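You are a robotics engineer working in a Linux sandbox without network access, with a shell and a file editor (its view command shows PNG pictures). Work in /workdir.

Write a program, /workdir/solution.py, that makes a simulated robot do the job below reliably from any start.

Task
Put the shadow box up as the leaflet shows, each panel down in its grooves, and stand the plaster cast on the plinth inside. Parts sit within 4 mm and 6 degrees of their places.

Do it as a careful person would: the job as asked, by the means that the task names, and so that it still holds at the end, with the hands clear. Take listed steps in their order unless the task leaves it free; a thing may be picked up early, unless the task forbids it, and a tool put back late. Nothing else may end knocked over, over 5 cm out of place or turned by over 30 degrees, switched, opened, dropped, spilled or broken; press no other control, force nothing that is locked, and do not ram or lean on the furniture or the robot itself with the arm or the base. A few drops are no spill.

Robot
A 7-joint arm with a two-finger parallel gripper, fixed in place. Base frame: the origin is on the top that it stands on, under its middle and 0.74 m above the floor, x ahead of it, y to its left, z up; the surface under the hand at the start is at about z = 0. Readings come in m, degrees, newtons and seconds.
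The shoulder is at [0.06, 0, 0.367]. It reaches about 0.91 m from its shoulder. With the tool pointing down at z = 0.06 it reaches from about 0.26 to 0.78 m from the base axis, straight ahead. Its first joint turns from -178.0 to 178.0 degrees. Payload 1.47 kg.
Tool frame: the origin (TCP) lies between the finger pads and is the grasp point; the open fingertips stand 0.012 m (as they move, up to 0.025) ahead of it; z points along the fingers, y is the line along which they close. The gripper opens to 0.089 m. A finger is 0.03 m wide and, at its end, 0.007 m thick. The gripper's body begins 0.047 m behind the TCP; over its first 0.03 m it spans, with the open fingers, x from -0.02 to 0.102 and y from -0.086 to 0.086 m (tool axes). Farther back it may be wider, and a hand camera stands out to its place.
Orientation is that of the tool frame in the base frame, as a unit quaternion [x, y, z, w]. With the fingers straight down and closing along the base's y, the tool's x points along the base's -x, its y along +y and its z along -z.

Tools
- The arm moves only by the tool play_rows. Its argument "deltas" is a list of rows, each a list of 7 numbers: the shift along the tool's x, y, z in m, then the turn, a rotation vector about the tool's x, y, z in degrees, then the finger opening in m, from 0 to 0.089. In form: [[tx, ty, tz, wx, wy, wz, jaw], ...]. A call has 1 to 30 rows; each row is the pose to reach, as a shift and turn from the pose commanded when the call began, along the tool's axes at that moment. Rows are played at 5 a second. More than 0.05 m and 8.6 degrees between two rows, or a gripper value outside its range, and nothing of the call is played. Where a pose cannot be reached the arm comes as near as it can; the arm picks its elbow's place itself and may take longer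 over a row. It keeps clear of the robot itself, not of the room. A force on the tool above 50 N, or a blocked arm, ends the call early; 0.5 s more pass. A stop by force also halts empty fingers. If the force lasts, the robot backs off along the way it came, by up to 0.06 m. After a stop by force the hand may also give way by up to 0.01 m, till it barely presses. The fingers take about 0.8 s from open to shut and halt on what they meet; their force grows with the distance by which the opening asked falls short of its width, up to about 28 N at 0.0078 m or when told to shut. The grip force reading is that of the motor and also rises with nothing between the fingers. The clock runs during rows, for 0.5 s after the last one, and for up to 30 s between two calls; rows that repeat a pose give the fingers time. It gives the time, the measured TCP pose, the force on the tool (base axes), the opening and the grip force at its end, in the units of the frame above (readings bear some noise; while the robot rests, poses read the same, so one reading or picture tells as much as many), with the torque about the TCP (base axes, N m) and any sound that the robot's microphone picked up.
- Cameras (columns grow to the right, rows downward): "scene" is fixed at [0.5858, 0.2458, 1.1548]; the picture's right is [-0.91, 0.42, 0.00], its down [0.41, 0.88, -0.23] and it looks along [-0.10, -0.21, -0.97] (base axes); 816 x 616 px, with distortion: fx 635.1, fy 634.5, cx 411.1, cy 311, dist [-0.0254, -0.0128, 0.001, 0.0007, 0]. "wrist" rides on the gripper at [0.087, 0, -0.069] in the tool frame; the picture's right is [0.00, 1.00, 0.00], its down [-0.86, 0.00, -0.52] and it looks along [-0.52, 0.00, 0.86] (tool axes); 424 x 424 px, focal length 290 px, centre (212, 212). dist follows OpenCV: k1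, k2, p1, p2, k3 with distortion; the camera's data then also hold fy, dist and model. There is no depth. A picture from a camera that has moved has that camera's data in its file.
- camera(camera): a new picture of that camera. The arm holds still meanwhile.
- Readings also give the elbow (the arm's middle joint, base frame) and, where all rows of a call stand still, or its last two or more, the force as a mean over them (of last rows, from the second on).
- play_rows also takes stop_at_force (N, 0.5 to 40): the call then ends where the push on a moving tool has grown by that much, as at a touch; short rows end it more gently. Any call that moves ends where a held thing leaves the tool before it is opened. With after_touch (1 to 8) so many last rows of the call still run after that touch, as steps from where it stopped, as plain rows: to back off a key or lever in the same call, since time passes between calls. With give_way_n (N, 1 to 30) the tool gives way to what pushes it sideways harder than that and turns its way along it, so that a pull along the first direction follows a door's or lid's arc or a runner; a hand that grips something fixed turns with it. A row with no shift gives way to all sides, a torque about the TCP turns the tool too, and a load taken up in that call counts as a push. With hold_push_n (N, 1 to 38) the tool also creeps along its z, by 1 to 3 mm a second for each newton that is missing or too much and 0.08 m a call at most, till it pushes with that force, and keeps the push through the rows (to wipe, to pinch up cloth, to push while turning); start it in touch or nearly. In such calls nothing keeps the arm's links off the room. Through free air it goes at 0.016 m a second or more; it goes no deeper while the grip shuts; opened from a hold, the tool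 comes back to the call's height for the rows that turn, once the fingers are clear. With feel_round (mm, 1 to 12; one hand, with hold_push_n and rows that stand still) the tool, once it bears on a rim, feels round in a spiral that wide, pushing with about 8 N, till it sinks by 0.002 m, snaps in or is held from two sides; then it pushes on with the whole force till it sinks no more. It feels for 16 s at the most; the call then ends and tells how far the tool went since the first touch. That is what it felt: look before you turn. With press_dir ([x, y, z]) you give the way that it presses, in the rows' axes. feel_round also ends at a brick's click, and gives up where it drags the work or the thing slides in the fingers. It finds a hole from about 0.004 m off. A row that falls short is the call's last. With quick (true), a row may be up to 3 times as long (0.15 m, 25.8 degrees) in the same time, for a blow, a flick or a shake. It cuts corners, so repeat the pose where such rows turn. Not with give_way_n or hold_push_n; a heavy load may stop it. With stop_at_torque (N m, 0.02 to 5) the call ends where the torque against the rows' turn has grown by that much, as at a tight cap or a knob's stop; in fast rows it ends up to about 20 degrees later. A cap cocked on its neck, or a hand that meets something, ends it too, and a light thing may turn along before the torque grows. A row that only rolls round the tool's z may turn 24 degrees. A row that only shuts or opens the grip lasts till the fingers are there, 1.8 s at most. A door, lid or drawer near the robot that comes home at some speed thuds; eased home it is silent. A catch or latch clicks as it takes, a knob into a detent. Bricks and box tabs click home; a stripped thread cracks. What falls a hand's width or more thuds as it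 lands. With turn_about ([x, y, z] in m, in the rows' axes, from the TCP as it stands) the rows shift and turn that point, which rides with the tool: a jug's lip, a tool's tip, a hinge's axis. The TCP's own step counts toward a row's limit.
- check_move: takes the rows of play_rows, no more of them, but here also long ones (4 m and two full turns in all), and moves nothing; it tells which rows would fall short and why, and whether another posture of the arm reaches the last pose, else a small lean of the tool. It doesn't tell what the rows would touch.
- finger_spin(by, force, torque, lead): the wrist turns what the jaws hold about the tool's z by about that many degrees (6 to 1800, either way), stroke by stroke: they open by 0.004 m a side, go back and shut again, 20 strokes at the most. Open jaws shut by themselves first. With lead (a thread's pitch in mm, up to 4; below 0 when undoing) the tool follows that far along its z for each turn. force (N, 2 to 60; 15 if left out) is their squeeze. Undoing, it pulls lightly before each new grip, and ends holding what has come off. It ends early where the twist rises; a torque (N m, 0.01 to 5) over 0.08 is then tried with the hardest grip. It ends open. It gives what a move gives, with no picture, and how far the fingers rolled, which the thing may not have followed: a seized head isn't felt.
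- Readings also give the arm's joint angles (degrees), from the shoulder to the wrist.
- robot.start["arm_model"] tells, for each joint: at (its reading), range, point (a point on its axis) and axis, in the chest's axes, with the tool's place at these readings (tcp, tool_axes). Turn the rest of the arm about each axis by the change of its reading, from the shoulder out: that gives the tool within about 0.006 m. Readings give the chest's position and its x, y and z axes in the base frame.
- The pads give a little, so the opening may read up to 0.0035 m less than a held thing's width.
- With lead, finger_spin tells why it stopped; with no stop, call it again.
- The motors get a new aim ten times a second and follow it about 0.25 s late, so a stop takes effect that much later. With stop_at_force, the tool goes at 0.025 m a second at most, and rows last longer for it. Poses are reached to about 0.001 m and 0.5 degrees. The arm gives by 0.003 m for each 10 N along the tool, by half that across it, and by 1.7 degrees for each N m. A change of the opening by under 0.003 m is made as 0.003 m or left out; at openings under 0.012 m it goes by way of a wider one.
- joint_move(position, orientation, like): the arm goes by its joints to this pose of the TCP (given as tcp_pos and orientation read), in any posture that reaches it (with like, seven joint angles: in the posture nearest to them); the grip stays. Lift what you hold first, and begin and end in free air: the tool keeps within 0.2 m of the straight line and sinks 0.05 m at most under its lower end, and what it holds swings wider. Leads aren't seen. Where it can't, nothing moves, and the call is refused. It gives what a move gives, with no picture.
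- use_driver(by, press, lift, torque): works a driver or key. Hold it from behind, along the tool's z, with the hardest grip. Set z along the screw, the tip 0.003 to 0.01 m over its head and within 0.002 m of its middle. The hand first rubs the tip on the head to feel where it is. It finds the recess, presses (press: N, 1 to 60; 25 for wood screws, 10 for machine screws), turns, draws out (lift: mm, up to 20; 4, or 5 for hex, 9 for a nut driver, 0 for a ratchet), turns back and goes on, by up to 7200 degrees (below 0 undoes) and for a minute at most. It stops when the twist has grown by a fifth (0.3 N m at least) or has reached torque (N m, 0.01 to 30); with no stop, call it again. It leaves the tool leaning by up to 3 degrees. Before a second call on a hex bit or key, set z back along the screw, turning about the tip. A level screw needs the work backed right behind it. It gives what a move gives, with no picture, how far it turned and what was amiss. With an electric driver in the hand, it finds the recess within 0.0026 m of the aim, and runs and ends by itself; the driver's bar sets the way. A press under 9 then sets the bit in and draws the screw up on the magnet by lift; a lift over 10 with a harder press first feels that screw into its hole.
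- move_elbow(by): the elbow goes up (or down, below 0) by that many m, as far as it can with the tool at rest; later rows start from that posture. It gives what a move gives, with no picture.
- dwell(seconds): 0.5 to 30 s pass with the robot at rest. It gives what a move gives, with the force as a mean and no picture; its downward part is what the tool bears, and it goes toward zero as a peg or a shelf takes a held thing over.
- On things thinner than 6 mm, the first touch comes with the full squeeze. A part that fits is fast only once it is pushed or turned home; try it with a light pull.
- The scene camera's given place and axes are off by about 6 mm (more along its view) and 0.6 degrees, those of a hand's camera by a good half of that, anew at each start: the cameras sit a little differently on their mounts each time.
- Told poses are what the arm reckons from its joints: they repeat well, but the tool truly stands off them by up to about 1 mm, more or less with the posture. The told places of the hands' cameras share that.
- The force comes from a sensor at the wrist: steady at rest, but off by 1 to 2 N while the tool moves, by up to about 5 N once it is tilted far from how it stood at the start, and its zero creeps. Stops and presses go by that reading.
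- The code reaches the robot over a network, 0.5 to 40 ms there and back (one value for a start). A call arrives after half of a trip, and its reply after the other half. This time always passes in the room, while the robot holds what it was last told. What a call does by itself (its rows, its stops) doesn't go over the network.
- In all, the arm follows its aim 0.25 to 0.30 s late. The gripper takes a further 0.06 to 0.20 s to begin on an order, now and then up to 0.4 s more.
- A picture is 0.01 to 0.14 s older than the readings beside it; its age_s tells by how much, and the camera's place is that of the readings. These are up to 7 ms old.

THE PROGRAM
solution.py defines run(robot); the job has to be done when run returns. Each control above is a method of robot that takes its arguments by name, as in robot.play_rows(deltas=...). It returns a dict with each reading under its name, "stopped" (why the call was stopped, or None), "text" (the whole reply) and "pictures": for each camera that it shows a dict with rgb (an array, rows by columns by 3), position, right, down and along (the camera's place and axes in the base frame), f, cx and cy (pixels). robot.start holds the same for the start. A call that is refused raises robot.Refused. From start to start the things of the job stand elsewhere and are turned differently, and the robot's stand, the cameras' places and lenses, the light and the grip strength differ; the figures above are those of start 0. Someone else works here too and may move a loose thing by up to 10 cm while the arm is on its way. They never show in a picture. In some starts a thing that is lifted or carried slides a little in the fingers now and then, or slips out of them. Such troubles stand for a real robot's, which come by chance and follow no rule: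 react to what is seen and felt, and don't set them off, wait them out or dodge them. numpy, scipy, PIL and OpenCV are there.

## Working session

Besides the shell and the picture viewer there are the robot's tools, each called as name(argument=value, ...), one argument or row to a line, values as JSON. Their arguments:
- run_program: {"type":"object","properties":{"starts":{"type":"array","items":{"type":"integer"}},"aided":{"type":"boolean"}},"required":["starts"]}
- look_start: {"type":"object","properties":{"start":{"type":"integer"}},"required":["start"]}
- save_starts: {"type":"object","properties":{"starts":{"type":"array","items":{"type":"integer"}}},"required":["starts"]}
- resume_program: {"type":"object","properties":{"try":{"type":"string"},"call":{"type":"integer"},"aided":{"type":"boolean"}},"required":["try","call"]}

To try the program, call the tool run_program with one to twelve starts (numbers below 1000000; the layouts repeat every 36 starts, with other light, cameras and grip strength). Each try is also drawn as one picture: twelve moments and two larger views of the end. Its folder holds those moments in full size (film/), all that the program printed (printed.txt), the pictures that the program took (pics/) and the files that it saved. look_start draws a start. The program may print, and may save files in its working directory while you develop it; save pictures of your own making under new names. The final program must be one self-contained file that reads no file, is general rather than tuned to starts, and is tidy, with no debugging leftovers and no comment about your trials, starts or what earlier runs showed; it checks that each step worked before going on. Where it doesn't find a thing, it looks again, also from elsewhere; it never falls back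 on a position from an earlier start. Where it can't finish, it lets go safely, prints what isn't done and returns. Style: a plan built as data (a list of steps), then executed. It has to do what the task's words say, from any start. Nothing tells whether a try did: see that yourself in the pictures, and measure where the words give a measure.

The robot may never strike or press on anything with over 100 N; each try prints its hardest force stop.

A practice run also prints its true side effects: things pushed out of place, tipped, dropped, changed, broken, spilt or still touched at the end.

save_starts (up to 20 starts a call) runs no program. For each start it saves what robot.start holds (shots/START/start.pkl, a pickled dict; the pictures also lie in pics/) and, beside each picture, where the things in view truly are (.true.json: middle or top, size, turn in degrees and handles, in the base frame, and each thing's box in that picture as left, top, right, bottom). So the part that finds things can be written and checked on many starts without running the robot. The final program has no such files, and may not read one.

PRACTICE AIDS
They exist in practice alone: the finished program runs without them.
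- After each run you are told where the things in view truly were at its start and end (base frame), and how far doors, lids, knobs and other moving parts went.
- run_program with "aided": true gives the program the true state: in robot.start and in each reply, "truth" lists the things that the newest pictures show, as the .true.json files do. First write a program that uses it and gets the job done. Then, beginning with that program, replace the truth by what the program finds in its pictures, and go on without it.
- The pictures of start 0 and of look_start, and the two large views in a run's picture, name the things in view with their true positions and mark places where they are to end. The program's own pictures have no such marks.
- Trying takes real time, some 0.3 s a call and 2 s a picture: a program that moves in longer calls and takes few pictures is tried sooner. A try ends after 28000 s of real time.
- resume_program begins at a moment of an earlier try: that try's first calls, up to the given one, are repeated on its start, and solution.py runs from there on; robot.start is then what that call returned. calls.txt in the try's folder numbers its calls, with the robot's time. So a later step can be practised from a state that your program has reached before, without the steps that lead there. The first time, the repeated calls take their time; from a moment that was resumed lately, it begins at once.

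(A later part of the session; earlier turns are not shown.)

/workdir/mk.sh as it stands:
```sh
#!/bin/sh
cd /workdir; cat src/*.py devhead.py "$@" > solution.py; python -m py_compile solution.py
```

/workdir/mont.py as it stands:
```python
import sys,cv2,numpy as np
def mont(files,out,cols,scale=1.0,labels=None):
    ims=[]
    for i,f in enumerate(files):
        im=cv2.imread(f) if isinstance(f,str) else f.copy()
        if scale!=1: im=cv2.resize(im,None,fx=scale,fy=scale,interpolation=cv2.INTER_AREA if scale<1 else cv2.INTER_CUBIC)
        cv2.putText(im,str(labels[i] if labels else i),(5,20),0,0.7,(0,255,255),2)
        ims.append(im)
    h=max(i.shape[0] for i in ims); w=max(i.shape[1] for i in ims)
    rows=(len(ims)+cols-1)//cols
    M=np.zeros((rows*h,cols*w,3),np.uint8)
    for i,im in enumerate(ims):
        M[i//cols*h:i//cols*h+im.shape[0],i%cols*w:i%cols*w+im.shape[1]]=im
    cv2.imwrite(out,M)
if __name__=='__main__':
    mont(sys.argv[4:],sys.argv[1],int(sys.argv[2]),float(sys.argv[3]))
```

```bash
cd /workdir; cat src/40*.py src/50*.py
```

```text
# ---------------------------------------------------------------- the arm

class Trouble(Exception):
    """A step didn't work out."""


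class Refusal(Trouble):
    """The robot wouldn't make a move."""


class Kinematics:
    """Picks postures with the elbow up and the joints clear of their limits."""

    def __init__(self, start):
        model = start["arm_model"]
        chest = pose(start["chest position"], np.transpose(start["chest axes"]))
        self.at = np.radians(model["at"])
        self.limits = np.radians(model["range"]) + np.radians([4, -4])
        self.points = apply(chest, model["point"])
        self.axes = unit(np.array(model["axis"]) @ chest[:3, :3].T)
        self.tool = chest @ pose(model["tcp"], Rotation.from_matrix(np.transpose(model["tool_axes"])).as_matrix())

    def forward(self, joints):
        """The tool's pose and its change with each joint."""
        rotation, offset, points, axes = np.eye(3), np.zeros(3), np.empty((7, 3)), np.empty((7, 3))
        for i, angle in enumerate(joints - self.at):
            points[i], axes[i] = rotation @ self.points[i] + offset, rotation @ self.axes[i]
            rotation = rotation @ cv2.Rodrigues(self.axes[i] * angle)[0]
            offset = points[i] - rotation @ self.points[i]
        frame = pose(offset, rotation) @ self.tool
        return frame, np.hstack([np.cross(axes, frame[:3, 3] - points), axes]).T

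    def descend(self, target, joints):
        scale = np.array([1, 1, 1, 0.3, 0.3, 0.3])
        low, high = self.limits.T
        for _ in range(30):
            frame, slopes = self.forward(joints)
            miss = scale * np.append(target[:3, 3] - frame[:3, 3], cv2.Rodrigues(target[:3, :3] @ frame[:3, :3].T)[0])
            if miss @ miss < (0.3 * MM) ** 2:
                return joints
            slopes = slopes * scale[:, None]
            for _ in range(2):
                step = slopes.T @ np.linalg.solve(slopes @ slopes.T + 3e-4 * np.eye(6), miss)
                slopes[:, (step < 0) & (joints <= low) | (step > 0) & (joints >= high)] = 0
            joints = np.clip(joints + step * min(1, 0.5 / (abs(step).max() + 1e-9)), low, high)
        return None

    @staticmethod
    def strain(joints):
        """Grows with a swung elbow, a stretched or folded arm and a wrist near its limits."""
        j = np.degrees(joints)
        return (abs(j[2]) / 60 + abs(j[4]) / 120 + 4 * (abs(j[4]) > 120) + max(0, 48 - j[3]) / 12 + max(0, j[3] - 163) / 5
                + max(0, -50 - j[1]) / 10 + max(0, abs(j[6]) - 150) / 15 + max(0, -75 - j[5]) / 10)

    def plan(self, *targets):
        """The strain and the first joint angles of the easiest posture that reaches all these poses in turn.

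        Close to the base the wrist may have to be flipped, so that the hand hangs in under the forearm."""
        wrist = targets[0][:3, 3] - 0.25 * targets[0][:3, 2] - self.points[0]
        azimuth = heading(wrist)
        roll = wrap(azimuth - heading(targets[0][:3, 1]) - 90)
        seeds = [(0, [azimuth, 10, 0, 115, 0, 55, np.clip(roll, -160, 160)])]
        seeds += [(0.8, [azimuth - swing, 10, swing, 115, 0, 55, roll if abs(roll) < 120 else 150 * np.sign(swing)])
                  for swing in (35, -35)]
        if min(np.hypot(*target[:2, 3]) for target in targets) < 0.32:
            seeds += [(6, [azimuth + 30 * side, -15, -30 * side, 140, 160 * side, -55, wrap(roll + 195 * side)]) for side in (1, -1)]
        best = np.inf, None
        for least, seed in seeds:
            postures = [np.radians(seed)]
            for target in targets:
                if best[0] > least and postures[-1] is not None:
                    postures.append(self.descend(target, postures[-1]))
            if len(postures) > 1 and postures[-1] is not None:
                best = min(best, (max(map(self.strain, postures[1:])), postures[1]), key=lambda way: way[0])
        return best

    def posture(self, *targets):
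        joints = self.plan(*targets)[1]
        if joints is None:
            raise Trouble("a pose is out of reach")
        return np.degrees(joints)


class Arm:
    """Moves the robot and keeps its latest readings."""

    def __init__(self, robot):
        self.robot = robot
        self.state = robot.start
        self.kinematics = Kinematics(robot.start)
        self.jaw = min(robot.start["opening"], 0.089)
        self.mount_error = np.eye(4)
        self.bias = np.zeros(3)
        self.aim = self.tool

    @property
    def tool(self):
        """The tool's pose, reckoned like the places of the camera."""
        return pose(self.state["tcp_pos"] + self.bias, Rotation.from_quat(self.state["orientation"]).as_matrix())

    @property
    def opening(self):
        return self.state["opening"]

    def look(self):
        view = View(self.robot.camera(camera="wrist")["pictures"]["wrist"], self.opening, self.mount_error)
        change = view.tool[:3, 3] - self.tool[:3, 3]
        self.bias, self.aim = self.bias + change, pose(change) @ self.aim
        return view

    def rest(self, seconds=0.5):
        """Waits, and gives the mean force meanwhile."""
        self.state = self.robot.dwell(seconds=seconds)
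        return np.array(self.state.get("mean force", self.state["force"]))

    @property
    def flipped(self):
        return abs(self.state["joint angles"][4]) > 120

    def needs_flip(self, *targets):
        return abs(self.kinematics.posture(*targets)[4]) > 120

    def swing(self, target, *later):
        """Goes to a pose by the joints, through free air, in a posture that also reaches the later poses."""
        joints = self.kinematics.posture(target, *later)
        try:
            self.state = self.robot.joint_move(position=(target[:3, 3] - self.bias).tolist(),
                                               orientation=Rotation.from_matrix(target[:3, :3]).as_quat().tolist(),
                                               like=joints.tolist())
        except self.robot.Refused as refusal:
            raise Refusal(f"a move was refused ({refusal})") from None
        self.aim = self.tool if self.state["stopped"] else target
        return self.state["stopped"]

    def play(self, steps, **options):
        """Plays rows and keeps track of the pose that is commanded after them."""
        self.state = self.robot.play_rows(deltas=[[*map(float, step[:3]), *np.degrees(step[3:]).tolist(), float(self.jaw)]
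                                                  for step in steps], **options)
        stopped, last = self.state["stopped"], steps[-1]
        if "hold_push_n" in options:
            self.aim = self.tool
        elif not stopped:
            self.aim = twist(untwist(self.aim @ twist(last)))
            if apart(self.aim, self.tool, 8, 4) > 1:
                stopped, self.aim = "the arm fell short", self.tool
        elif "on the row's line" in stopped:
            self.aim = self.aim @ twist(last * (apply(inv(self.aim), self.tool[:3, 3]) @ last[:3]) / (last[:3] @ last[:3]))
        else:
            self.aim = self.tool
        return stopped

    def glide(self, target, speed=0.15, **options):
        """Goes straight to a pose; gives the reason if it was stopped."""
        step = untwist(inv(self.aim) @ target)
        rows = int(max(np.linalg.norm(step[:3]) / min(speed / 5, 0.045), np.linalg.norm(step[3:]) / (7 * DEG))) + 1
        if rows > 30:
            return self.glide(self.aim @ twist(step / 2), speed, **options) or self.glide(target, speed, **options)
        return self.play(step * np.linspace(0, 1, rows + 1)[1:, None], **options)

    def line(self, target, *later):
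        """Poses along the straight way to a pose, with the hand rolling the way that its last joint allows."""
        start, joints = self.aim, self.kinematics.posture(target, *later)
        allowed = heading(target[:3, 3]) - heading(start[:3, 3]) - joints[6] + self.state["joint angles"][6]
        roll = allowed + wrap(heading(target[:3, 1]) - heading(start[:3, 1]) - allowed)
        tip = untwist(turn("z", -roll) @ target @ inv(start))[3:]
        way = target[:3, 3] - start[:3, 3]
        count = int(max(np.linalg.norm(way) / 0.025, np.hypot(roll, np.linalg.norm(tip) / DEG) / 7)) + 1
        return [upright(start[:3, 3] + s * way, s * roll) @ twist(np.r_[0, 0, 0, s * tip]) @ pose(axes=start[:3, :3])
                for s in np.linspace(0, 1, count + 1)]

    def follow(self, poses):
        """Goes through a row of poses; gives the reason if it was stopped."""
        rows, last = [], self.aim
        for target in poses:
            step = untwist(inv(last) @ target)
            count = int(max(np.linalg.norm(step[:3]) / 0.035, np.linalg.norm(step[3:]) / (7.5 * DEG))) + 1
            rows += [last @ twist(step * s) for s in np.linspace(0, 1, count + 1)[1:]]
            last = target
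        for first in range(0, len(rows), 23):
            stopped = self.play([untwist(inv(self.aim) @ row) for row in rows[first:first + 23]])
            if stopped:
                return stopped
        return None

    def set_jaw(self, opening):
        self.jaw = float(np.clip(opening, 0, 0.089))
        self.play(np.zeros((2, 6)))


# ---------------------------------------------------------------- what stands where

class Thing:
    """Something on the table. Its pose is None while it is missing; step is the step that it has fulfilled."""

    def __init__(self, kind, frame=None):
        self.kind, self.pose, self.step, self.views = kind, frame, None, []

    @property
    def solid(self):
        return self.kind.shape, self.pose

    @property
    def middle(self):
        return apply(self.pose, self.kind.middle)


def near(kind, frame, place, metres, degrees):
    """Whether a part at this pose sits at that place, in any of the turns that leave it the same."""
    if np.linalg.norm(apply(frame, kind.middle) - apply(place, kind.middle)) > metres:
        return False
    if len(kind.turns) == len(ROUND):
        return tilt(inv(place) @ frame) < degrees
    return any(np.linalg.norm(untwist(inv(place @ spin) @ frame)[3:]) < degrees * DEG for spin in kind.turns)


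class Bench:
    """All that is known of the things on the table."""

    def __init__(self):
        self.floor, self.leaflet = Thing(FLOOR), Thing(LEAFLET)
        self.parts = [Thing(kind) for kind in KIT]
        self.fixtures = [Thing(STAND, np.eye(4))]
        self.boards, self.grey = [], None

    def others(self, *but):
        things = [*self.fixtures, self.leaflet, self.floor, *self.parts]
        return [thing for thing in things if thing.pose is not None and thing not in but]

    def solids(self, *but):
        return [thing.solid for thing in self.others(*but)]

    def obstacles(self, *but):
        return np.concatenate([apply(thing.pose, thing.kind.skin) for thing in self.others(*but)])

    def ground(self, points):
        """The height of the table or board under each point."""
        heights = np.zeros(len(points))
        for frame, half in self.boards:
            heights[(abs(apply(inv(frame), points)[:, :2]) < half).all(1)] = BOARD_TOP
        return heights

    def on_table(self, points):
        """Which points lie among the things that stand on the table, and so surely over it."""
        outlines = [apply(frame, np.c_[rectangle(*2 * half), np.zeros(4)]) for frame, half in self.boards]
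        outlines += [apply(thing.pose, thing.kind.shape.corners) for thing in (self.floor, self.fixtures[0])]
        sides = ConvexHull(np.concatenate(outlines)[:, :2]).equations
        return (points[..., :2] @ sides[:, :2].T + sides[:, 2]).max(-1) < 0

    def built(self):
        return [part for part in self.parts if part.step]

    def undone(self):
        return [step for step in PLAN if all(part.step is not step for part in self.parts)]

    def move_floor(self, frame):
        for part in self.built():
            part.pose = frame @ inv(self.floor.pose) @ part.pose
        self.floor.pose = frame

    def identify(self, thing, views, leeway):
        """Fits a thing to the views in each of the turns that look alike, and gives the best fit."""
        kind, ways = thing.kind, thing.kind.twins
        if kind in POSTS and tilt(thing.pose) > 40:
            ways = ways + [pose(2 * kind.middle) @ turn("x", 180) @ way for way in ways]
        if kind in PANELS and tilt(thing.pose) < 5:
            leeway = leeway * [1, 1, 0.05, 0.5, 0.1, 1]
        axes = upright(thing.middle, heading(thing.pose[:3, 0]))
        return max((fit(views, [(kind.shape, thing.pose @ way)], leeway, self.solids(thing), axes) for way in ways),
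                   key=lambda result: result.score)

    def find(self, finder, thing, spots, fallen=False):
        """Searches for a missing thing and notes its pose if it shows."""
        kind = thing.kind
        ways = kind.rests + kind.falls if fallen else kind.rests
        frame, merit = finder.locate(kind, ways, spots, 2.0 if fallen else 0.6)
        trace("find", kind.name, float(merit), frame)
        if merit < 0.35:
            return
        thing.pose = frame
        if kind in PANELS and not fallen:
            thing.pose = upright((*frame[:2, 3], kind.rests[0][0][2, 3]), heading(frame[:3, 0]))
        if kind is FLOOR:
            thing.pose = upright((*frame[:2, 3], FLOOR_TOP), heading(frame[:3, 0]))
            thing.pose = self.identify(thing, finder.views, spread((5, 5, 0.1), (0.02, 0.02, 2))).pose
        elif kind is not LEAFLET:
            result = self.identify(thing, finder.views, spread((3, 3, 3), (3, 2, 3)))
            trace("   fit", result, result.pose)
            thing.pose = result.pose if result.share > 0.35 else None
        if thing.pose is not None and kind in PANELS and thing.pose[2, 2] < 0:
            thing.pose = thing.pose @ pose(2 * kind.middle) @ turn("x", 180)
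        if thing.pose is not None:
            finder.add(thing.solid)
            thing.views = finder.views if fallen else []

    def add_fixtures(self, finder, kind):
        """Notes the holders of the panels, or the rack of the posts, once those have been found in them."""
        fixtures = []
        standing = [part for part in self.parts if part.pose is not None]
        if kind is WHITE_PANEL:
            for panel in (part for part in standing if part.kind in PANELS):
                ground = upright(panel.middle * [1, 1, 0], heading(panel.pose[:3, 0]))
                fixtures += [Thing(HOLDER, ground @ shift(side * panel.kind.skin[:, 0].max())) for side in (-0.6, 0.6)]
        feet = np.array([part.middle * [1, 1, 0] for part in standing if part.kind in POSTS])
        if kind is CORNER_POST and len(feet) == 4:
            fixtures.append(Thing(RACK, upright(feet.mean(0), heading(np.linalg.svd(feet - feet.mean(0))[2][0]))))
        for fixture in fixtures:
            self.fixtures.append(fixture)
            finder.add(fixture.solid)

    def find_boards(self, finder):
        ticks = np.arange(-1, 1, 0.005)
        points = np.stack(np.meshgrid(ticks, ticks, [BOARD_TOP]), -1).reshape(-1, 3)
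        votes = np.zeros(len(points))
        for scan in finder.scans:
            scan.prepare(BOARD)
            votes += scan.coloured(points) * (np.linalg.norm(points - scan.view.camera[:3, 3], axis=1) < 0.9)
        blue = cv2.morphologyEx(np.uint8(votes > 0).reshape(len(ticks), -1), cv2.MORPH_OPEN, np.ones((3, 3)))
        blue = cv2.morphologyEx(blue, cv2.MORPH_CLOSE, np.ones((9, 9)))
        for outline in sorted(cv2.findContours(blue, cv2.RETR_EXTERNAL, cv2.CHAIN_APPROX_SIMPLE)[0], key=cv2.contourArea)[-2:]:
            middle, size, yaw = cv2.minAreaRect(np.float32(ticks[outline]))
            self.boards.append((upright((*middle, 0), yaw), np.array(size) / 2))
            trace("board", *self.boards[-1])

    def take_stock(self, views):
        """Finds the parts as they are laid out."""
        finder = Finder(views, self.grey, self.solids())
        self.find(finder, self.leaflet, spots_near(self.floor.middle, 0.65))
        for part in self.parts:
            self.find(finder, part, spots_near(self.floor.middle, 0.62))
            self.add_fixtures(finder, part.kind)
        self.find_boards(finder)

    def review(self, views, spots):
        """Checks the parts that may have moved against new views, and searches these spots for all that are missing."""
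        for part in self.parts:
            if part.pose is not None and not (part.step and part.kind in (*POSTS, *PANELS)):
                result = fit(views, [part.solid], spread((2, 2, 1), (0.5, 0.5, 1)), self.solids(part))
                trace("review", part.kind.name, result, inv(part.pose) @ result.pose)
                if result.sought > 18 and result.share < 0.35:
                    part.pose = part.step = None
        finder = Finder(views, self.grey, self.solids())
        for part in self.parts:
            if part.pose is None:
                self.find(finder, part, spots, fallen=True)
                self.judge(part)

    def judge(self, part):
        """Notes which step a part fulfils as it stands, if any."""
        part.step = None
        if part.pose is not None:
            part.step = next((step for step in self.undone() if step.kind is part.kind
                              and near(part.kind, part.pose, self.floor.pose @ step.place, 4 * MM, 6)), None)
```

```bash
cd /workdir; cat src/60*.py
```

```text
# ---------------------------------------------------------------- choosing grips and ways

def approach(tool, distance):
    """The pose from which the hand comes to this one: from above, and the last of the way along the fingers."""
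    along = min(distance, 0.065)
    return shift(z=distance - along) @ tool @ shift(z=-along)


def squared(part):
    """The part's pose as the jaws will take it: a round part's y is level."""
    if part.kind not in (PLINTH, CAST):
        return part.pose
    z = part.pose[:3, 2]
    y = unit(np.cross(UP, z)) if tilt(part.pose) > 20 else unit(np.cross(z, [1, 0, 0]))
    return pose(part.pose[:3, 3], np.c_[np.cross(y, z), y, z])


def level(tool, middle):
    """Turns a grip about the part's middle till the jaws close level, if they nearly do."""
    roll = np.degrees(np.arcsin(tool[2, 1]))
    if abs(roll) > 20:
        return tool
    axis = unit(np.cross(tool[:3, 1], UP))
    return pose(middle) @ twist(np.r_[0, 0, 0, -roll * DEG * axis]) @ pose(-middle) @ tool


def room(solids, obstacles):
    """How far the obstacle points keep from the solids, up to 3 cm."""
    least = 0.03
    for shape, frame in solids:
        low, high = shape.bounds()
        points = apply(inv(frame), obstacles)
        least = shape.distance(points[((points > low - least) & (points < high + least)).all(1)]).min(initial=least)
    return least


def settled(kind, frame):
    """The pose with the same axes in which a thing rests on the table at the origin."""
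    frame = pose(axes=frame[:3, :3]) @ pose(-kind.middle)
    return shift(z=-apply(frame, kind.skin)[:, 2].min()) @ frame


class Grip:
    """A hold on a particular part, with the opening to come in with."""

    def __init__(self, part, hold, gap):
        self.part, self.hold, self.opening = part, hold, min(hold.span + 2 * gap, 0.089)

    def tool(self):
        tool = squared(self.part) @ self.hold.way_in
        return tool if self.part.kind in PANELS else level(tool, self.part.middle)


class Planner:
    def __init__(self, arm, bench):
        self.arm, self.bench = arm, bench
        self.failed = []

    def awkwardness(self, tool, opening, obstacles, rise=0.11):
        """The cost of bringing the tool to this pose; infinite if it can't be done."""
        hand = hand_shape(round(opening, 3))
        corners = apply(tool, hand.corners)
        if tool[2, 2] > -0.4 or (corners[:, 2] - self.bench.ground(corners)).min() < 0.5 * MM:
            return np.inf
        obstacles, least = obstacles[np.linalg.norm(obstacles[:, :2] - tool[:2, 3], axis=1) < 0.3], np.inf
        for back in (0, 0.015, 0.03, 0.05, 0.075, 0.11):
            least = min(least, room([(hand, approach(tool, back))], obstacles))
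            if least < 0.7 * MM:
                return np.inf
        return self.arm.kinematics.plan(approach(tool, rise), tool)[0] + 3 * max(0, 1 - least / 0.012) ** 2

    def rate(self, part, hold, obstacles):
        """The cost of taking a part like this, with the fingers coming in closer to it where there is little room."""
        for extra, gap in enumerate((part.kind.gap, (part.kind.gap + 2.5 * MM) / 2, 2.5 * MM)):
            grip = Grip(part, hold, gap)
            tool = grip.tool()
            cost = self.awkwardness(tool, grip.opening, obstacles) + extra * 0.7
            if np.isfinite(cost):
                break
        if np.isfinite(cost) and room([(hand_shape(round(grip.opening, 3)), hold.way_in)], part.kind.skin) < 0.5 * MM:
            cost = np.inf
        return cost + 3 * sum(apart(other, tool, 15, 25) < 1 for other in self.failed), grip

    def goal(self, step, part, in_hand, opening, known=None):
        """The cheapest of the turns in which the part may go to its place; a post may be parked there turned wrongly."""
        obstacles, known = self.bench.obstacles(part), {} if known is None else known
        ways = [(0, spin) for spin in step.kind.turns] + [(8, spin) for spin in step.kind.twins[1:] if step.kind in POSTS]
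        least, best = np.inf, step.place
        for cost, spin in ways:
            if cost < least - 0.2:
                tool = self.bench.floor.pose @ step.place @ spin @ inv(in_hand)
                key = opening, *np.round(tool, 4).flat
                if key not in known:
                    known[key] = self.awkwardness(tool, opening, obstacles, max(0.11, step.kind.entry + 0.035))
                if cost + known[key] < least:
                    least, best = cost + known[key], step.place @ spin
        return least, best

    def choose(self, step, parts):
        """The easiest grip on one of these parts for a step, if there is any."""
        least, best = np.inf, None
        for part in parts:
            obstacles, known = self.bench.obstacles(part), {}
            for hold in step.kind.holds:
                if hold.cost > least - 0.2:
                    break
                cost, grip = self.rate(part, hold, obstacles)
                cost += hold.cost
                if cost < least - 0.2 and hold.direct:
                    cost += self.goal(step, part, inv(hold.on_part), grip.opening, known)[0]
                if cost < least - 0.2:
                    least, best = cost, grip
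        trace("choose", float(least), best and best.hold.way_in, best and best.opening, best and best.hold.direct)
        return best

    def berth(self, part, stance, opening, needs):
        """A free place nearby where a part can be set down in this stance and one tool pose of each group reached."""
        bench, here = self.bench, self.arm.tool[:3, 3]
        obstacles = bench.obstacles(part)
        flat = cKDTree(obstacles[:, :2])
        footprint = np.unique(np.round(apply(stance, part.kind.skin) * [1, 1, 0] / 0.012), axis=0) * 0.012
        spots = spots_near(here, 0.5)[::7]
        spots = spots[abs(np.hypot(*spots.T) - 0.48) < 0.17]
        places = []
        for yaw in range(0, 360, 20):
            points = np.c_[spots, np.zeros(len(spots))][:, None] + apply(turn("z", yaw), footprint)
            clearance = np.minimum(flat.query(points[..., :2], distance_upper_bound=0.08)[0].min(1), 0.08)
            ground = bench.ground(points.reshape(-1, 3)).reshape(len(spots), -1)
            for i in np.nonzero((clearance > 0.02) & bench.on_table(points).all(1) & (np.ptp(ground, axis=1) == 0))[0]:
                place = upright((*spots[i], ground[i, 0]), yaw) @ stance
                twisting = abs(wrap(heading((place @ needs[0][0])[:3, 1]) - heading(self.arm.tool[:3, 1])))
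                places.append((5 * np.linalg.norm(spots[i] - here[:2]) + 20 * (0.08 - clearance) + twisting / 150, place))
        least, best = np.inf, None
        for cost, place in sorted(places, key=lambda way: way[0])[:900:3]:
            for tools in needs:
                if cost < least - 0.3:
                    cost += min(self.awkwardness(place @ tool, opening, obstacles) for tool in tools)
            if cost < least - 0.3:
                least, best = cost, place
        trace("berth", float(least), best, len(places))
        if best is None:
            raise Trouble(f"there is no room to set the {part.kind.name} down")
        return best

    def clearing(self, part):
        """A short way along which a part can be dragged so that it has more room, and the tool's pose on top of it."""
        bench, (shape, frame) = self.bench, part.solid
        heights = apply(frame, part.kind.skin)[:, 2]
        obstacles = bench.obstacles(part)
        beside = obstacles[obstacles[:, 2] > heights.min() + 3 * MM]
        now, ways = room([part.solid], beside), []
        for length, way in itertools.product((0.025, 0.045), (turn("z", yaw)[:3, 0] for yaw in range(0, 360, 20))):
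            rooms = [room([(shape, pose(share * length * way) @ frame)], beside) for share in (0.2, 0.5, 1)]
            if min(rooms) > min(now, 4 * MM) - MM and bench.on_table(part.middle + length * way):
                ways.append((rooms[-1] + 0.2 * rooms[1] - 0.05 * length, length * way))
        top = (*part.middle[:2], heights.max() + fingertip(0))
        for _, way in sorted(ways, key=lambda way: -way[0])[:6]:
            cost, tool = min(((sum(self.awkwardness(pose(share * way) @ tool, 0, obstacles) for share in (0, 1)), tool)
                              for tool in (hand_pose(top, yaw) for yaw in range(0, 360, 30))), key=lambda way: way[0])
            if np.isfinite(cost):
                return tool, way
        raise Trouble(f"there is no way to take the {part.kind.name}")

    def route(self, poses, held, in_hand):
        """Raises the poses of a straight way for the held part as far as the things in between ask."""
        target = poses[-1].copy()
        obstacles, hand = self.bench.obstacles(held), hand_shape(round(self.arm.opening, 3))
        heights = []
        for tool in poses:
            tool[2, 3] = min(poses[0][2, 3], target[2, 3]) if tool is not poses[0] else tool[2, 3]
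            nearby = obstacles[np.linalg.norm(obstacles[:, :2] - tool[:2, 3], axis=1) < 0.3]
            tool[2, 3] += max(0, 0.04 - apply(tool @ in_hand, held.kind.skin)[:, 2].min())
            while room([(hand, tool), (held.kind.shape, tool @ in_hand)], nearby) < 0.025 and tool[2, 3] < 0.5:
                tool[2, 3] += 0.01
            heights.append(tool[2, 3])
        heights = maximum_filter1d(heights, 3)
        heights[-1] = max(heights[-1], target[2, 3])
        for tool, height in zip(poses, np.minimum(np.maximum.accumulate(heights), np.maximum.accumulate(heights[::-1])[::-1])):
            tool[2, 3] = height
        return poses + [target]
```

```bash
cd /workdir; cat src/70*.py; cat dev.py
```

```text
# ---------------------------------------------------------------- the job

CLEAR_HEIGHT = 0.23
SWEEP = -54, 80
NUDGES = (0, 0), (0, 0), (0, 0), (1, 0), (-1, 0), (0, 1), (0, -1)


class Job:
    def __init__(self, robot):
        self.arm, self.bench = Arm(robot), Bench()
        self.planner = Planner(self.arm, self.bench)
        self.grip = self.in_hand = self.origin = None

    @property
    def held(self):
        return self.grip and self.grip.part

    # ---- moving

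    def check_hold(self):
        lost = "left the tool" in (self.arm.state["stopped"] or "")
        if self.held and (lost or self.arm.opening < 0.8 * self.grip.hold.width - 1.7 * MM):
            trace("LOST", self.arm.state["text"])
            name, self.held.pose, self.grip = self.held.kind.name, None, None
            raise Trouble(f"the {name} slipped out of the fingers")

    def went(self, stopped):
        self.check_hold()
        if stopped:
            raise Trouble(f"the arm was stopped: {stopped}")

    def move(self, target, speed=0.2):
        self.went(self.arm.glide(target, speed))

    def touch(self, target, force, speed=0.025):
        """Goes towards a pose till something is met; tells whether it was."""
        stopped = self.arm.glide(target, speed, stop_at_force=force)
        self.check_hold()
        return bool(stopped)

    def aloft(self, tool):
        """The pose over this one from which the arm may swing, drawn in or out as its reach demands."""
        points = np.r_[hand_shape(0.089).corners, [0.04 * UP], apply(self.in_hand, self.held.kind.skin) if self.held else np.zeros((0, 3))]
        rise = max(0, CLEAR_HEIGHT - apply(tool, points)[:, 2].min()) * UP
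        outward = unit(tool[:3, 3] * [1, 1, 0])
        _, pull = min((self.arm.kinematics.plan(pose(rise + pull * outward) @ tool, tool)[0] + 25 * abs(pull), abs(pull), pull)
                      for pull in (0, -0.03, 0.03, -0.06, 0.06, -0.09, 0.1))[1:]
        return pose(rise + pull * outward) @ tool

    def flip(self, *targets):
        """Flips the wrist over, or back, at a place where there is room for that."""
        arm, here = self.arm, self.arm.aim
        outward = unit(targets[0][:3, 3] * [1, 1, 0])
        for radius, height in ((0.36, 0.41), (0.42, 0.38), (0.32, 0.44), (0.48, 0.42)):
            hub = pose(radius * outward + height * UP, targets[0][:3, :3])
            if arm.flipped:
                self.move(pose(radius * unit(here[:3, 3] * [1, 1, 0]) + height * UP, here[:3, :3]))
            else:
                self.went(arm.swing(hub))
            try:
                return self.went(arm.swing(arm.aim, *([] if arm.flipped else targets)))
            except Refusal:
                trace("NOFLIP")
        raise Trouble("the wrist can't be flipped")

    def travel(self, target, *later):
        """Up, across by the joints and down to a pose, in a posture that also reaches the later poses."""
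        start, end = self.aloft(self.arm.aim), self.aloft(target)
        if start[2, 3] > self.arm.aim[2, 3] + 0.01:
            self.move(start)
        if self.arm.flipped != self.arm.needs_flip(end, target, *later):
            self.flip(end, target, *later)
        try:
            self.went(self.arm.swing(end, target, *later))
        except Refusal:
            trace("REFUSED", end)
            self.went(self.arm.follow(self.arm.line(end, target, *later)))
        if not np.allclose(end, target):
            self.move(target)

    def carry(self, target, *later):
        """Takes the held part to a pose by the straight way, or else by the joints."""
        if self.arm.flipped == self.arm.needs_flip(target, *later):
            stopped = self.arm.follow(self.planner.route(self.arm.line(target, *later), self.held, self.in_hand))
            self.check_hold()
            if not stopped:
                return
            trace("SHORT", self.arm.state["text"])
        self.travel(target, *later)

    # ---- looking

    def look(self):
        view = self.arm.look()
        if self.held:
            self.held.pose = view.tool @ self.in_hand
        return view

    def look_round(self, azimuths, radius, height):
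        """Views straight down from an arc about the robot."""
        self.arm.jaw = 0.089
        here = heading(self.arm.tool[:3, 3])
        self.move(self.aloft(shift(z=0.04) @ self.arm.aim))
        views = []
        for azimuth in sorted(azimuths, reverse=here > np.mean(azimuths)):
            self.travel(turn("z", azimuth) @ hand_pose((radius, 0, height), 0, 35))
            views.append(self.look())
        return views

    def survey(self):
        """Finds the floor, learns from it how the camera truly sits, and then finds the rest."""
        bench, views = self.bench, []
        for azimuths, radius, height in (((-25, 0, 25), 0.42, 0.54), ((-50, -15, 15, 50), 0.38, 0.48)):
            views += self.look_round(azimuths, radius, height)
            bench.grey = np.median(np.concatenate([tint(view.image)[:280:4, ::4].reshape(-1, 3) for view in views]), 0)
            bench.find(Finder(views, bench.grey, bench.solids()), bench.floor, spots_near(np.zeros(2), 0.8))
            if bench.floor.pose is not None:
                break
        else:
            raise Trouble("the stage floor isn't to be seen")
        place, close = bench.floor.middle, []
        for yaw, lean, height in ((130, 0, 0.27), (45, 15, 0.25), (-45, 15, 0.25), (-130, 0, 0.27)):
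            self.went(self.arm.swing(hand_pose((*place[:2], height), heading(place) + yaw, lean)))
            close.append(self.look())
        result = fit(close, [bench.floor.solid], spread((5, 5, 0.3), (0.03, 0.03, 2)),
                     mount_leeway=spread((2.5, 2.5, 5), (0.4, 0.4, 0.4)), widths=(6, 4, 2.5, 1.5, 0.9, 0.6))
        trace("cal", result, self.arm.mount_error)
        bench.floor.pose = result.pose
        bench.floor.pose = bench.identify(bench.floor, close, spread((1, 1, 0.05), (0.02, 0.02, 0.3))).pose
        views = self.look_round(heading(place) + np.linspace(*SWEEP, 6), 0.47, 0.54)
        bench.grey = np.median(np.concatenate([tint(view.image)[:280:4, ::4].reshape(-1, 3) for view in views]), 0)
        bench.take_stock(views + close)

    def search(self, kind):
        """Looks the table over again, first near the hand and then everywhere, till no part of this kind is missing."""
        bench, spot = self.bench, self.arm.tool[:3, 3]
        sweep = heading(bench.floor.middle) + np.array(SWEEP)
        azimuths = np.clip(heading(spot), *sweep + [20, -20]) + np.array([-20, 0, 20])
        bench.review(self.look_round(azimuths, np.clip(np.hypot(*spot[:2]) - 0.03, 0.42, 0.6), 0.46), spots_near(spot, 0.3))
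        for count, radius, height in ((7, 0.42, 0.5), (8, 0.56, 0.45)):
            if any(part.kind is kind and part.pose is None for part in bench.parts):
                bench.review(self.look_round(np.linspace(*sweep, count), radius, height), spots_near(bench.floor.middle, 0.7))

    def measure(self, view, z_leeway):
        """Finds where the held part sits in the fingers; it may have slid. Tells whether it was made out well."""
        part = self.held
        result = fit([view], [part.solid], spread((2, 0.7, z_leeway), (0.5, 1.5, 0.5)), axes=view.tool)
        trace("held", result, inv(view.tool) @ result.move @ view.tool)
        sagged = shift(z=-0.014) @ view.tool @ inv(self.grip.hold.on_part)
        starts = slides(view, part.kind.shape, sagged, spread((26, 0.6, 26), (0.4, 8 if part.kind is CAST else 4, 0.5)))
        other = max((fit([view], [(part.kind.shape, start)], spread((2, 0.7, 3), (0.5, 1.5, 0.5)), axes=view.tool) for start in starts),
                    key=lambda way: way.score)
        trace("slid", other, inv(view.tool) @ other.pose @ inv(self.in_hand), round(other.score), round(result.score))
        result = other if other.score > result.score + max(3, 0.15 * result.score) else result
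        part.pose, self.in_hand = result.pose, inv(view.tool) @ result.pose
        return result.share > 0.5

    def sight(self, view, step):
        """Where the floor stands as this view shows it, judged by all that is built on it."""
        bench = self.bench
        built = [bench.floor, *bench.built()]
        solids, others = [thing.solid for thing in built], bench.solids(*built)
        result = fit([view], solids, spread((1.5, 1.5, 0.05), (0.02, 0.02, 0.4)), others)
        trace("built", result, inv(bench.floor.pose) @ result.pose)
        if result.share < 0.5:
            wider = fit([view], solids, spread((8, 8, 0.05), (0.02, 0.02, 3)), others)
            trace("WIDER", wider, inv(bench.floor.pose) @ wider.pose)
            if wider.share > result.share + 0.15:
                bench.move_floor(wider.pose)
                return wider.pose
        if step.kind is CAST:
            plinth = next(part for part in built if part.kind is PLINTH)
            found = fit([view], [(PLINTH.shape, result.move @ plinth.pose)], spread((0.6, 0.6, 0.01), (0.01, 0.01, 0.01)),
                        bench.solids(plinth), axes=result.pose, wide=False)
            trace("plinth", found, untwist(inv(result.pose) @ found.move @ result.pose)[:2] / MM)
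            return found.move @ result.pose if found.sought > 20 else result.pose
        return result.pose

    # ---- taking parts

    def refine(self, part, views, leeway):
        """Fits a loose part to close views; if it isn't there, it counts as missing."""
        result = self.bench.identify(part, part.views + views, leeway)
        trace("pick", result, inv(part.pose) @ result.pose)
        if result.share < 0.4:
            part.pose = None
            raise Trouble(f"the {part.kind.name} isn't where it was")
        part.pose = result.pose

    def confirm(self, part, view, tolerance=0.006):
        """Checks with a new view that a part still lies where it was just seen."""
        axes = upright(part.middle, heading(part.pose[:3, 0]))
        result = fit([view], [part.solid], spread((5, 5, 0.3), (0.3, 0.3, 1.5)), self.bench.solids(part), axes)
        trace("still", result, inv(part.pose) @ result.pose)
        if result.sought > 30 and (result.share < 0.3 or np.linalg.norm(apply(result.move, part.middle) - part.middle) > tolerance):
            part.pose = None
            self.move(approach(self.arm.aim, 0.05))
            raise Trouble(f"the {part.kind.name} has been moved")

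    def candidates(self, step):
        """The loose parts that would do for a step; one that stands wrongly in the step's place comes first."""
        parts = [part for part in self.bench.parts if part.kind is step.kind and not part.step and part.pose is not None]
        place = apply(self.bench.floor.pose @ step.place, step.kind.middle)
        return [part for part in parts if np.linalg.norm(part.middle - place) < 0.02] or parts

    def close_in(self, step):
        """Brings the hand over a part for a step and has a close look; gives the grip, if there is any, and that view."""
        grip = self.planner.choose(step, self.candidates(step))
        for _ in range(4):
            if grip is None:
                break
            self.arm.jaw = min(0.089, grip.opening + 0.02)
            over = approach(grip.tool(), 0.11)
            self.travel(over, grip.tool())
            part, before, view = grip.part, grip.part.pose, self.look()
            self.confirm(part, view, 0.02)
            self.refine(part, [view], spread((5, 5, 2), (2, 2, 5)))
            cost, grip = self.planner.rate(part, grip.hold, self.bench.obstacles(part))
            if apart(before, part.pose, 15, 15) > 1 or not np.isfinite(cost):
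                grip = self.planner.choose(step, self.candidates(step))
            if grip and grip.part is part and apart(over, approach(grip.tool(), 0.11), 30, 20) < 1:
                self.move(approach(grip.tool(), 0.11))
                return grip, view
        return None, None

    def pick(self, grip, first):
        """Takes a part after a second, closer look and lifts it a little."""
        arm, part, hold = self.arm, grip.part, grip.hold
        arm.jaw = grip.opening
        self.went(arm.follow([approach(grip.tool(), 0.065), approach(grip.tool(), hold.clear)]))
        second = self.look()
        self.confirm(part, second)
        self.refine(part, [first, second], spread((2, 2, 2), (1, 1, 1)))
        tool = grip.tool()
        self.planner.failed.append(tool)
        self.move(approach(tool, hold.clear))
        if self.touch(tool, 7) and np.linalg.norm(arm.tool[:3, 3] - tool[:3, 3]) > 4 * MM:
            trace("met", untwist(inv(arm.tool) @ tool)[:3] / MM, arm.state["force"])
            self.withdraw(grip.opening)
            raise Trouble(f"the fingers met something on their way to the {part.kind.name}")
        if part.kind in (RAIL, ROOF):
            self.confirm(part, self.look())
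        arm.set_jaw(0)
        trace("grip", arm.opening, arm.state["force"])
        if not hold.width - 3.5 * MM < arm.opening < hold.span + 3.5 * MM or arm.opening < 2 * MM:
            self.withdraw(grip.opening)
            part.pose = None
            raise Trouble(f"the fingers missed the {part.kind.name}")
        self.planner.failed.pop()
        slip = untwist(inv(arm.tool) @ squared(part) @ hold.way_in) * [1, 0, 1, 0, 1, 0]
        self.grip, self.in_hand, self.origin, part.views = grip, twist(slip) @ inv(hold.on_part), arm.aim, []
        if hold.span > hold.width:
            self.move(part.pose @ hold.raised, 0.05)
        self.move(shift(z=0.03) @ arm.aim, 0.04)

    def drag(self, part):
        """Draws a part out of a tight spot with the fingertips on top of it."""
        arm, (tool, way) = self.arm, self.planner.clearing(part)
        trace("drag", tool, way / MM)
        arm.jaw = 0
        self.travel(shift(z=0.1) @ tool, tool)
        view = self.look()
        self.confirm(part, view, 0.02)
        before = part.middle
        self.refine(part, [view], spread((4, 4, 2), (2, 2, 4)))
        tool = pose(part.middle - before) @ tool
        self.move(shift(z=0.015) @ tool)
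        if self.touch(pose((*tool[:2, 3], part.middle[2] + 0.02), tool[:3, :3]), 4, 0.015):
            arm.glide(pose(way) @ arm.aim, 0.025, hold_push_n=4)
            part.pose, part.views = pose((arm.tool[:3, 3] - tool[:3, 3]) * [1, 1, 0]) @ part.pose, []
        self.move(shift(z=0.1) @ arm.aim)
        self.refine(part, [self.look()], spread((6, 6, 2), (2, 2, 8)))

    # ---- putting parts down

    def withdraw(self, opening):
        """Opens the jaws and draws the hand back."""
        self.grip = None
        self.arm.set_jaw(opening)
        self.went(self.arm.follow([self.arm.aim @ shift(z=-0.015 * i) for i in range(1, 5)] + [approach(self.arm.aim, 0.09)]))

    def set_down(self, tool):
        """Carries the held part to where the tool has this pose and lowers it till it rests."""
        self.carry(shift(z=0.06) @ tool, tool)
        self.touch(shift(z=-0.02) @ tool, 5)
        self.held.pose = self.arm.tool @ self.in_hand
        trace("set down", untwist(inv(self.arm.tool) @ tool)[:3] / MM)

    def put_back(self):
        opening = self.grip.opening
        self.set_down(self.origin)
        self.withdraw(opening)

    def shift_grip(self, stance, hold):
        """Stands the held panel on the table and moves the opened jaws along it to another hold."""
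        arm, part, gap = self.arm, self.held, 6 * MM
        place = self.planner.berth(part, settled(part.kind, stance), 0.016, [[inv(self.in_hand)], [hold.on_part]])
        self.set_down(place @ inv(self.in_hand))
        self.grip, part.pose = None, place
        arm.set_jaw(hold.width + 2 * gap)
        tool, top = place @ hold.on_part, apply(place, part.kind.skin)[:, 2].max()
        yaw = heading(tool[:3, 1]) + 90
        self.move(hand_pose((*arm.aim[:2, 3], top - 0.02), yaw), 0.04)
        self.move(hand_pose(tool[:3, 3], yaw), 0.06)
        self.move(tool, 0.04)
        arm.set_jaw(0)
        self.grip, self.in_hand, self.origin = Grip(part, hold, part.kind.gap), inv(hold.on_part), arm.aim
        trace("shifted", arm.opening)
        self.move(shift(z=0.03) @ arm.aim, 0.04)

    def regrip_panel(self):
        """Brings the jaws to the usual hold on a panel's top edge, by way of a corner if they are on a side."""
        tool, end = inv(self.in_hand), self.held.kind.skin[:, 0].max()
        side, facing = np.sign(tool[0, 3]), -np.sign(tool[1, 1])
        if tool[2, 2] > -0.45 or tool[2, 3] < -0.04:
            corner = hand_pose((side * (end - 0.02), 0, -0.02), 90 - 90 * facing, -45 * side * facing)
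            self.shift_grip(turn("y", -90 * side), Hold(corner, 4, 0, direct=False))
        self.shift_grip(np.eye(4), next(hold for hold in self.held.kind.holds if hold.on_part[1, 1] * facing < 0))

    def lay_aside(self, step):
        """Lays the held part down where it can be taken with a hold that brings it into its place."""
        part, opening = self.held, self.grip.opening
        stance = settled(part.kind, hand_pose((0, 0, 0), 0) @ inv(self.grip.hold.on_part))
        later = [hold.on_part for hold in part.kind.holds if hold.direct and (stance @ hold.on_part)[2, 2] < -0.6
                 and apply(stance @ hold.on_part, hand_shape(opening).corners)[:, 2].min() > MM
                 and np.isfinite(self.planner.goal(step, part, inv(hold.on_part), opening)[0])]
        place = self.planner.berth(part, stance, opening, [[self.grip.hold.on_part], later[:3] or [self.grip.hold.on_part]])
        self.set_down(place @ inv(self.in_hand))
        self.withdraw(opening)

    def seat(self, step):
        """Lowers the held part into its place by sight and touch, lets go and checks how it sits."""
        kind, arm, bench, part = step.kind, self.arm, self.bench, self.held
        foot = np.array([0, 0, kind.skin[:, 2].min()])
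        z_leeway, place = 0.5 if kind is CAST else 2, None
        for attempt, (dx, dy) in enumerate(NUDGES):
            go = self.carry if place is None else lambda target, _: self.move(target, 0.08)
            if place is None:
                _, place = self.planner.goal(step, part, self.in_hand, self.grip.opening)
            aside = pose(-0.04 * unit(place[:3, 3] * [1, 1, 0])) if kind in PANELS else np.eye(4)
            go(shift(z=kind.entry + 0.038) @ bench.floor.pose @ aside @ place @ inv(self.in_hand), bench.floor.pose @ place @ inv(self.in_hand))
            view = self.look()
            well_seen = self.measure(view, z_leeway)
            if kind in PANELS:
                slide = untwist(self.in_hand @ self.grip.hold.on_part)
                if (abs(slide) > spread((20, 5, 6), (3, 2.5, 3))).any() or not well_seen or attempt == 3:
                    trace("SLID", well_seen, self.in_hand @ self.grip.hold.on_part)
                    self.in_hand, place = shift(x=np.clip(slide[0], -0.015, 0.015) * well_seen) @ inv(self.grip.hold.on_part), None
                    self.regrip_panel()
                    continue
            floor = self.sight(view, step)
            goal = floor @ place @ shift(dx * MM, dy * MM)
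            home = goal @ inv(self.in_hand)
            self.move(shift(z=kind.entry + 0.025) @ home, 0.08)
            for height, force, speed in ((kind.entry + 0.006, 5, 0.025), (max(-0.002, kind.entry - 0.008), 4, 0.01), (-0.008, 6, 0.025)):
                blocked = self.touch(shift(z=height) @ home, force, speed)
                miss = apply(arm.tool @ self.in_hand, foot) - apply(goal, foot)
                trace("down", miss / MM, arm.state["force"], blocked)
                if blocked:
                    break
            if miss[2] < 0.4 * kind.entry + 0.5 * MM:
                part.pose = floor @ place
                self.withdraw(self.grip.opening)
                return self.check(part, self.look())
            z_leeway = 2
            if abs(miss[2] - kind.entry) < 0.008 and kind is not CAST:
                self.in_hand = inv(arm.tool) @ shift(z=kind.entry + 0.3 * MM - miss[2]) @ arm.tool @ self.in_hand
                z_leeway = 0.1
            self.move(shift(z=max(0.02, kind.entry + 0.025 - miss[2])) @ arm.aim, 0.05)
        raise Trouble(f"the {kind.name} doesn't go into its place")

    def check(self, part, view):
        """Notes whether a part that has just been put in is seen to sit in its place."""
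        bench = self.bench
        result = fit([view], [part.solid], spread((1, 1, 1), (0.5, 0.5, 1)), bench.solids(part))
        trace("check", result, inv(part.pose) @ result.pose)
        part.pose = result.pose if result.share > 0.35 else None
        bench.judge(part)
        if part.step:
            part.pose = bench.floor.pose @ part.step.place

    # ---- the plan

    def tackle(self, step):
        """Does the next thing that a step needs."""
        if self.held and self.held.kind in PANELS:
            self.regrip_panel()
        elif self.held:
            return self.put_back()
        elif any(part.kind is step.kind and part.pose is None for part in self.bench.parts):
            return self.search(step.kind)
        else:
            grip, view = self.close_in(step)
            if grip is None:
                return self.drag(self.candidates(step)[0])
            self.pick(grip, view)
            if not grip.hold.direct:
                if step.kind not in PANELS:
                    return self.lay_aside(step)
                self.regrip_panel()
        self.seat(step)

    def work(self):
        """Carries out the plan; a step that didn't work out is tried again."""
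        tries = dict.fromkeys(PLAN, 0)
        while self.bench.undone():
            step = self.bench.undone()[0]
            tries[step] += 1
            if tries[step] > 12:
                raise Trouble(f"the {step.name} couldn't be fitted")
            print("==", step.name)
            try:
                self.tackle(step)
            except Trouble as trouble:
                print(f"{step.name}: {trouble}")

    def stand_clear(self):
        """Puts back what is still held and raises the hand."""
        try:
            if self.held:
                self.put_back()
            self.move(self.aloft(shift(z=0.04) @ self.arm.aim))
        except Trouble as trouble:
            print(f"while letting go: {trouble}")


def run(robot):
    job = Job(robot)
    try:
        job.survey()
        job.work()
    except Trouble as trouble:
        print(f"stopped: {trouble}")
    job.stand_clear()
    for step in job.bench.undone():
        print(f"not done: {step.name}")
import glob,pickle,sys,os
exec(''.join(open(f).read() for f in sorted(glob.glob('/workdir/src/*.py'))))
from mont import mont
np.set_printoptions(precision=2,suppress=True,linewidth=160)
def load(f,me,o=0.089):
    return View(pickle.load(open(f,'rb'))['pictures']['wrist'],o,me)
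def show(T): 
    return '(%.2f %.2f %.2f | yaw %.2f tilt %.2f)'%(*(T[:3,3]*1000),heading(T[:3,0]),tilt(T))
def overlay(view,items,scale=2,others=(),crop=None,gamma=0.7):
    im=(255*(np.clip(view.image,0,255)[...,::-1]/255.)**gamma).astype(np.uint8)
    im=cv2.resize(im,None,fx=scale,fy=scale,interpolation=cv2.INTER_CUBIC)
    for sh,T in items:
        e=Edges(view,sh,T,[o for o in others if o[1] is not T],4.0)
        if not len(e.points): continue
        pk,m=e.match(np.zeros(len(e.points)),0.6)
        for p,mm in zip(e.pixels,m):
            cv2.circle(im,tuple(np.rint(((p+0.5)*scale-0.5)*8).astype(int)),6,(0,255,0) if mm>0.4 else (0,0,255),-1,cv2.LINE_AA,3)
    if crop is not None:
        x0,y0,x1,y1=[int(c*scale) for c in crop]; im=im[y0:y1,x0:x1]
    return im
def edge_report(views,shape,T,others=(),width=1.5):
    """mean miss per edge, in mm, along the outward directions of the shape frame"""
    out={}
    for v in views:
        e=Edges(v,shape,T,others,5.0)
        if not len(e.points): continue
        off,J=e.linearise(np.eye(4),T); pk,m=e.match(off,width)
        for i in range(len(m)):
            if m[i]>0.3: out.setdefault(e.ids[i],[]).append((J[i,:3],pk[i]-off[i],e.local[i]))
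    return out
def fit_dims(make,x0,views,T,leeway,others=(),widths=(2.5,1.5,1,0.7,0.6),sig=3.0):
    """make(x)->shape ; Gauss-Newton on dims (mm) and pose"""
    x=np.array(x0,float)
    for w in widths:
      for it in range(3):
        rows=[];ys=[];ws=[]
        sh=make(x); alts=[make(x+0.002*np.eye(len(x))[k]) for k in range(len(x))]
        for v in views:
            e=Edges(v,sh,T,others,max(4,round(3*w)))
            if not len(e.points): continue
            eye=apply(inv(T),v.camera[:3,3]); P=sh.edges(eye)[0]
            off,J=e.linearise(np.eye(4),T); pk,m=e.match(off,w)
            cols=[]
            for a in alts:
                Q=a.edges(eye)[0]; idx=cKDTree(Q).query(apply(inv(T),e.points))[1]; d=(Q[idx]-apply(inv(T),e.points))/0.002
                d[np.linalg.norm(d,axis=1)>0.003]=0
                cols.append((J[:,:3]*d).sum(1))
            rows.append(np.c_[J[:,:6],np.array(cols).T]); ys.append(pk-off); ws.append(m*e.weights/0.5)
        A=np.concatenate(rows);y=np.concatenate(ys);W=np.concatenate(ws)
        H=A.T@(A*W[:,None])+np.diag(np.r_[leeway,np.full(len(x),sig)]**-2.)
        s=np.linalg.solve(H,A.T@(W*y)); T=T@twist(s); x=x+s[6:]
    return x,T,np.sqrt(np.diag(np.linalg.inv(H)))[6:]
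U=spread((1,1,1),(1,1,1))
def loadv(f,me=None):
    d=pickle.load(open(f,'rb')); return View(d['pictures']['wrist'],d['opening'],d['me'] if me is None else me)
def trace(*a): pass
KN={k.name:k for k in (FLOOR,CORNER_POST,END_POST,PLINTH,CAST,BACK_PANEL,RED_PANEL,WHITE_PANEL,RAIL,ROOF,STAND,RACK,HOLDER,LEAFLET)}
def V(run,n,me=None):
    run="%03d_*"%run if isinstance(run,int) else "%03d_start%d"%run
    f=glob.glob(f'/workdir/runs/{run}/v{n:03d}.pkl')[0]
    d=pickle.load(open(f,'rb')); p=dict(d['pic']); p['rgb']=cv2.imdecode(p['png'],1)
    v=View(p,d['opening'],d['me'] if me is None else me); v.d=d
    v.parts=[(KN[n],(v.tool@d['in_hand'] if h else T),s,h) for n,T,s,h in d['parts']]
    return v
def dataset(run,s):
    me=pickle.load(open(f'/workdir/runs/{run:03d}_start{s}/me.pkl','rb'))
    return [V((run,s),n,me) for n in range(10)]
def true_parts(s):
    from tr import truth
    T=truth(s%36); out=[]
    back=[np.array(t['centre']) for t in T if t['name']=='back panel'][0]
    for t in T:
        c=np.array(t['centre'])
        k={'stage floor':FLOOR,'corner post':CORNER_POST,'end post':END_POST,'back panel':BACK_PANEL,'tie rail':RAIL,'roof shade':ROOF,'turning plinth':PLINTH,'plaster cast':CAST}.get(t['name'])
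        if t['name']=='side panel': k=RED_PANEL if np.linalg.norm(c-back)<0.13 else WHITE_PANEL
        if k is None: continue
        top=k.skin[:,2].max()+(0.009 if k is FLOOR else 0)
        out.append((k,upright(c,t['yaw'])@shift(z=t['size'][2]/2-top),t['tilt']))
    return out
SETS=[37,39,40,41,44,48,50,53,56,59,62,69]

def LOG(run):
    f=open(glob.glob('/workdir/runs/%03d_start%d/log.pkl'%run)[0],'rb'); out=[]
    while True:
        try: out.append(pickle.load(f))
        except EOFError: return out
def joint_dims(make,x0,groups,leeway,widths=(2.5,1.5,1.0,0.7,0.7),sig=1.0):
    """groups: [(views,T,others)], shared dims"""
    x=np.array(x0,float); Ts=[g[1] for g in groups]; n=len(x); G=len(groups)
    for w in widths:
      for it in range(2):
        H=np.diag(np.r_[np.tile(leeway,G),np.broadcast_to(sig,n)]**-2.); b=np.zeros(len(H)); b[6*G:]=-(x-x0)/np.broadcast_to(sig,n)**2
        sh=make(x); alts=[make(x+0.002*np.eye(n)[k]) for k in range(n)]; sh_=[]
        for g,(views,_,others) in enumerate(groups):
          T=Ts[g]; a_=b_=0
          for v in views:
            e=Edges(v,sh,T,others,max(4,round(3*w)))
            if not len(e.points): continue
            eye=apply(inv(T),v.camera[:3,3]); L=apply(inv(T),e.points)
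            off,J=e.linearise(np.eye(4),T); pk,m=e.match(off,w); a_+=(m*e.weights).sum(); b_+=e.weights.sum()
            A=np.zeros((len(off),len(H))); A[:,6*g:6*g+6]=J[:,:6]
            for k,a in enumerate(alts):
                Q=a.edges(eye)[0]; d=(Q[cKDTree(Q).query(L)[1]]-L)/0.002; d[np.linalg.norm(d,axis=1)>0.003]=0
                A[:,6*G+k]=(J[:,:3]*d).sum(1)
            W=m*e.weights/0.5; H+=A.T@(A*W[:,None]); b+=A.T@(W*(pk-off))
          sh_.append(a_/max(b_,1e-9))
        s=np.linalg.solve(H,b); x=x+s[6*G:]; Ts=[T@twist(s[6*g:6*g+6]) for g,T in enumerate(Ts)]
    return x,Ts,np.array(sh_)
def vnums(run,step,tag):
    t=open('/workdir/runs/%03d_start%d/trace.txt'%run).read().split('== '+step)[1].split('\n== ')[0]
    return sorted({int(l.split()[1][1:]) for l in t.split('\n') if ' '+tag+':' in l})
class _R: pass
def job_at(run,n):
    from tr import start
    r=_R(); r.start=start(0); v=V(run,n); j=Job(r); b=j.bench; b.parts=[]; b.fixtures=[]; b.grey=v.d['grey']; b.boards=v.d.get('boards',[]); j.arm.mount_error[:]=v.mount_error
    for k,T,s,h in v.parts:
        if k is FLOOR: b.floor.pose=T
        elif k is LEAFLET: b.leaflet.pose=T
        elif k in KIT: b.parts.append(Thing(k,T))
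        else: b.fixtures.append(Thing(k,T))
    for p in b.parts: b.judge(p)
    for k in set(KIT):
        b.parts+=[Thing(k) for _ in range(KIT.count(k)-sum(p.kind is k for p in b.parts))]
    return j,v
def lastv(run): return len(glob.glob('/workdir/runs/%03d_start%d/v*.pkl'%run))-1
```

```bash
cd /workdir; ./mk.sh && echo ok
```

```text
ok
```

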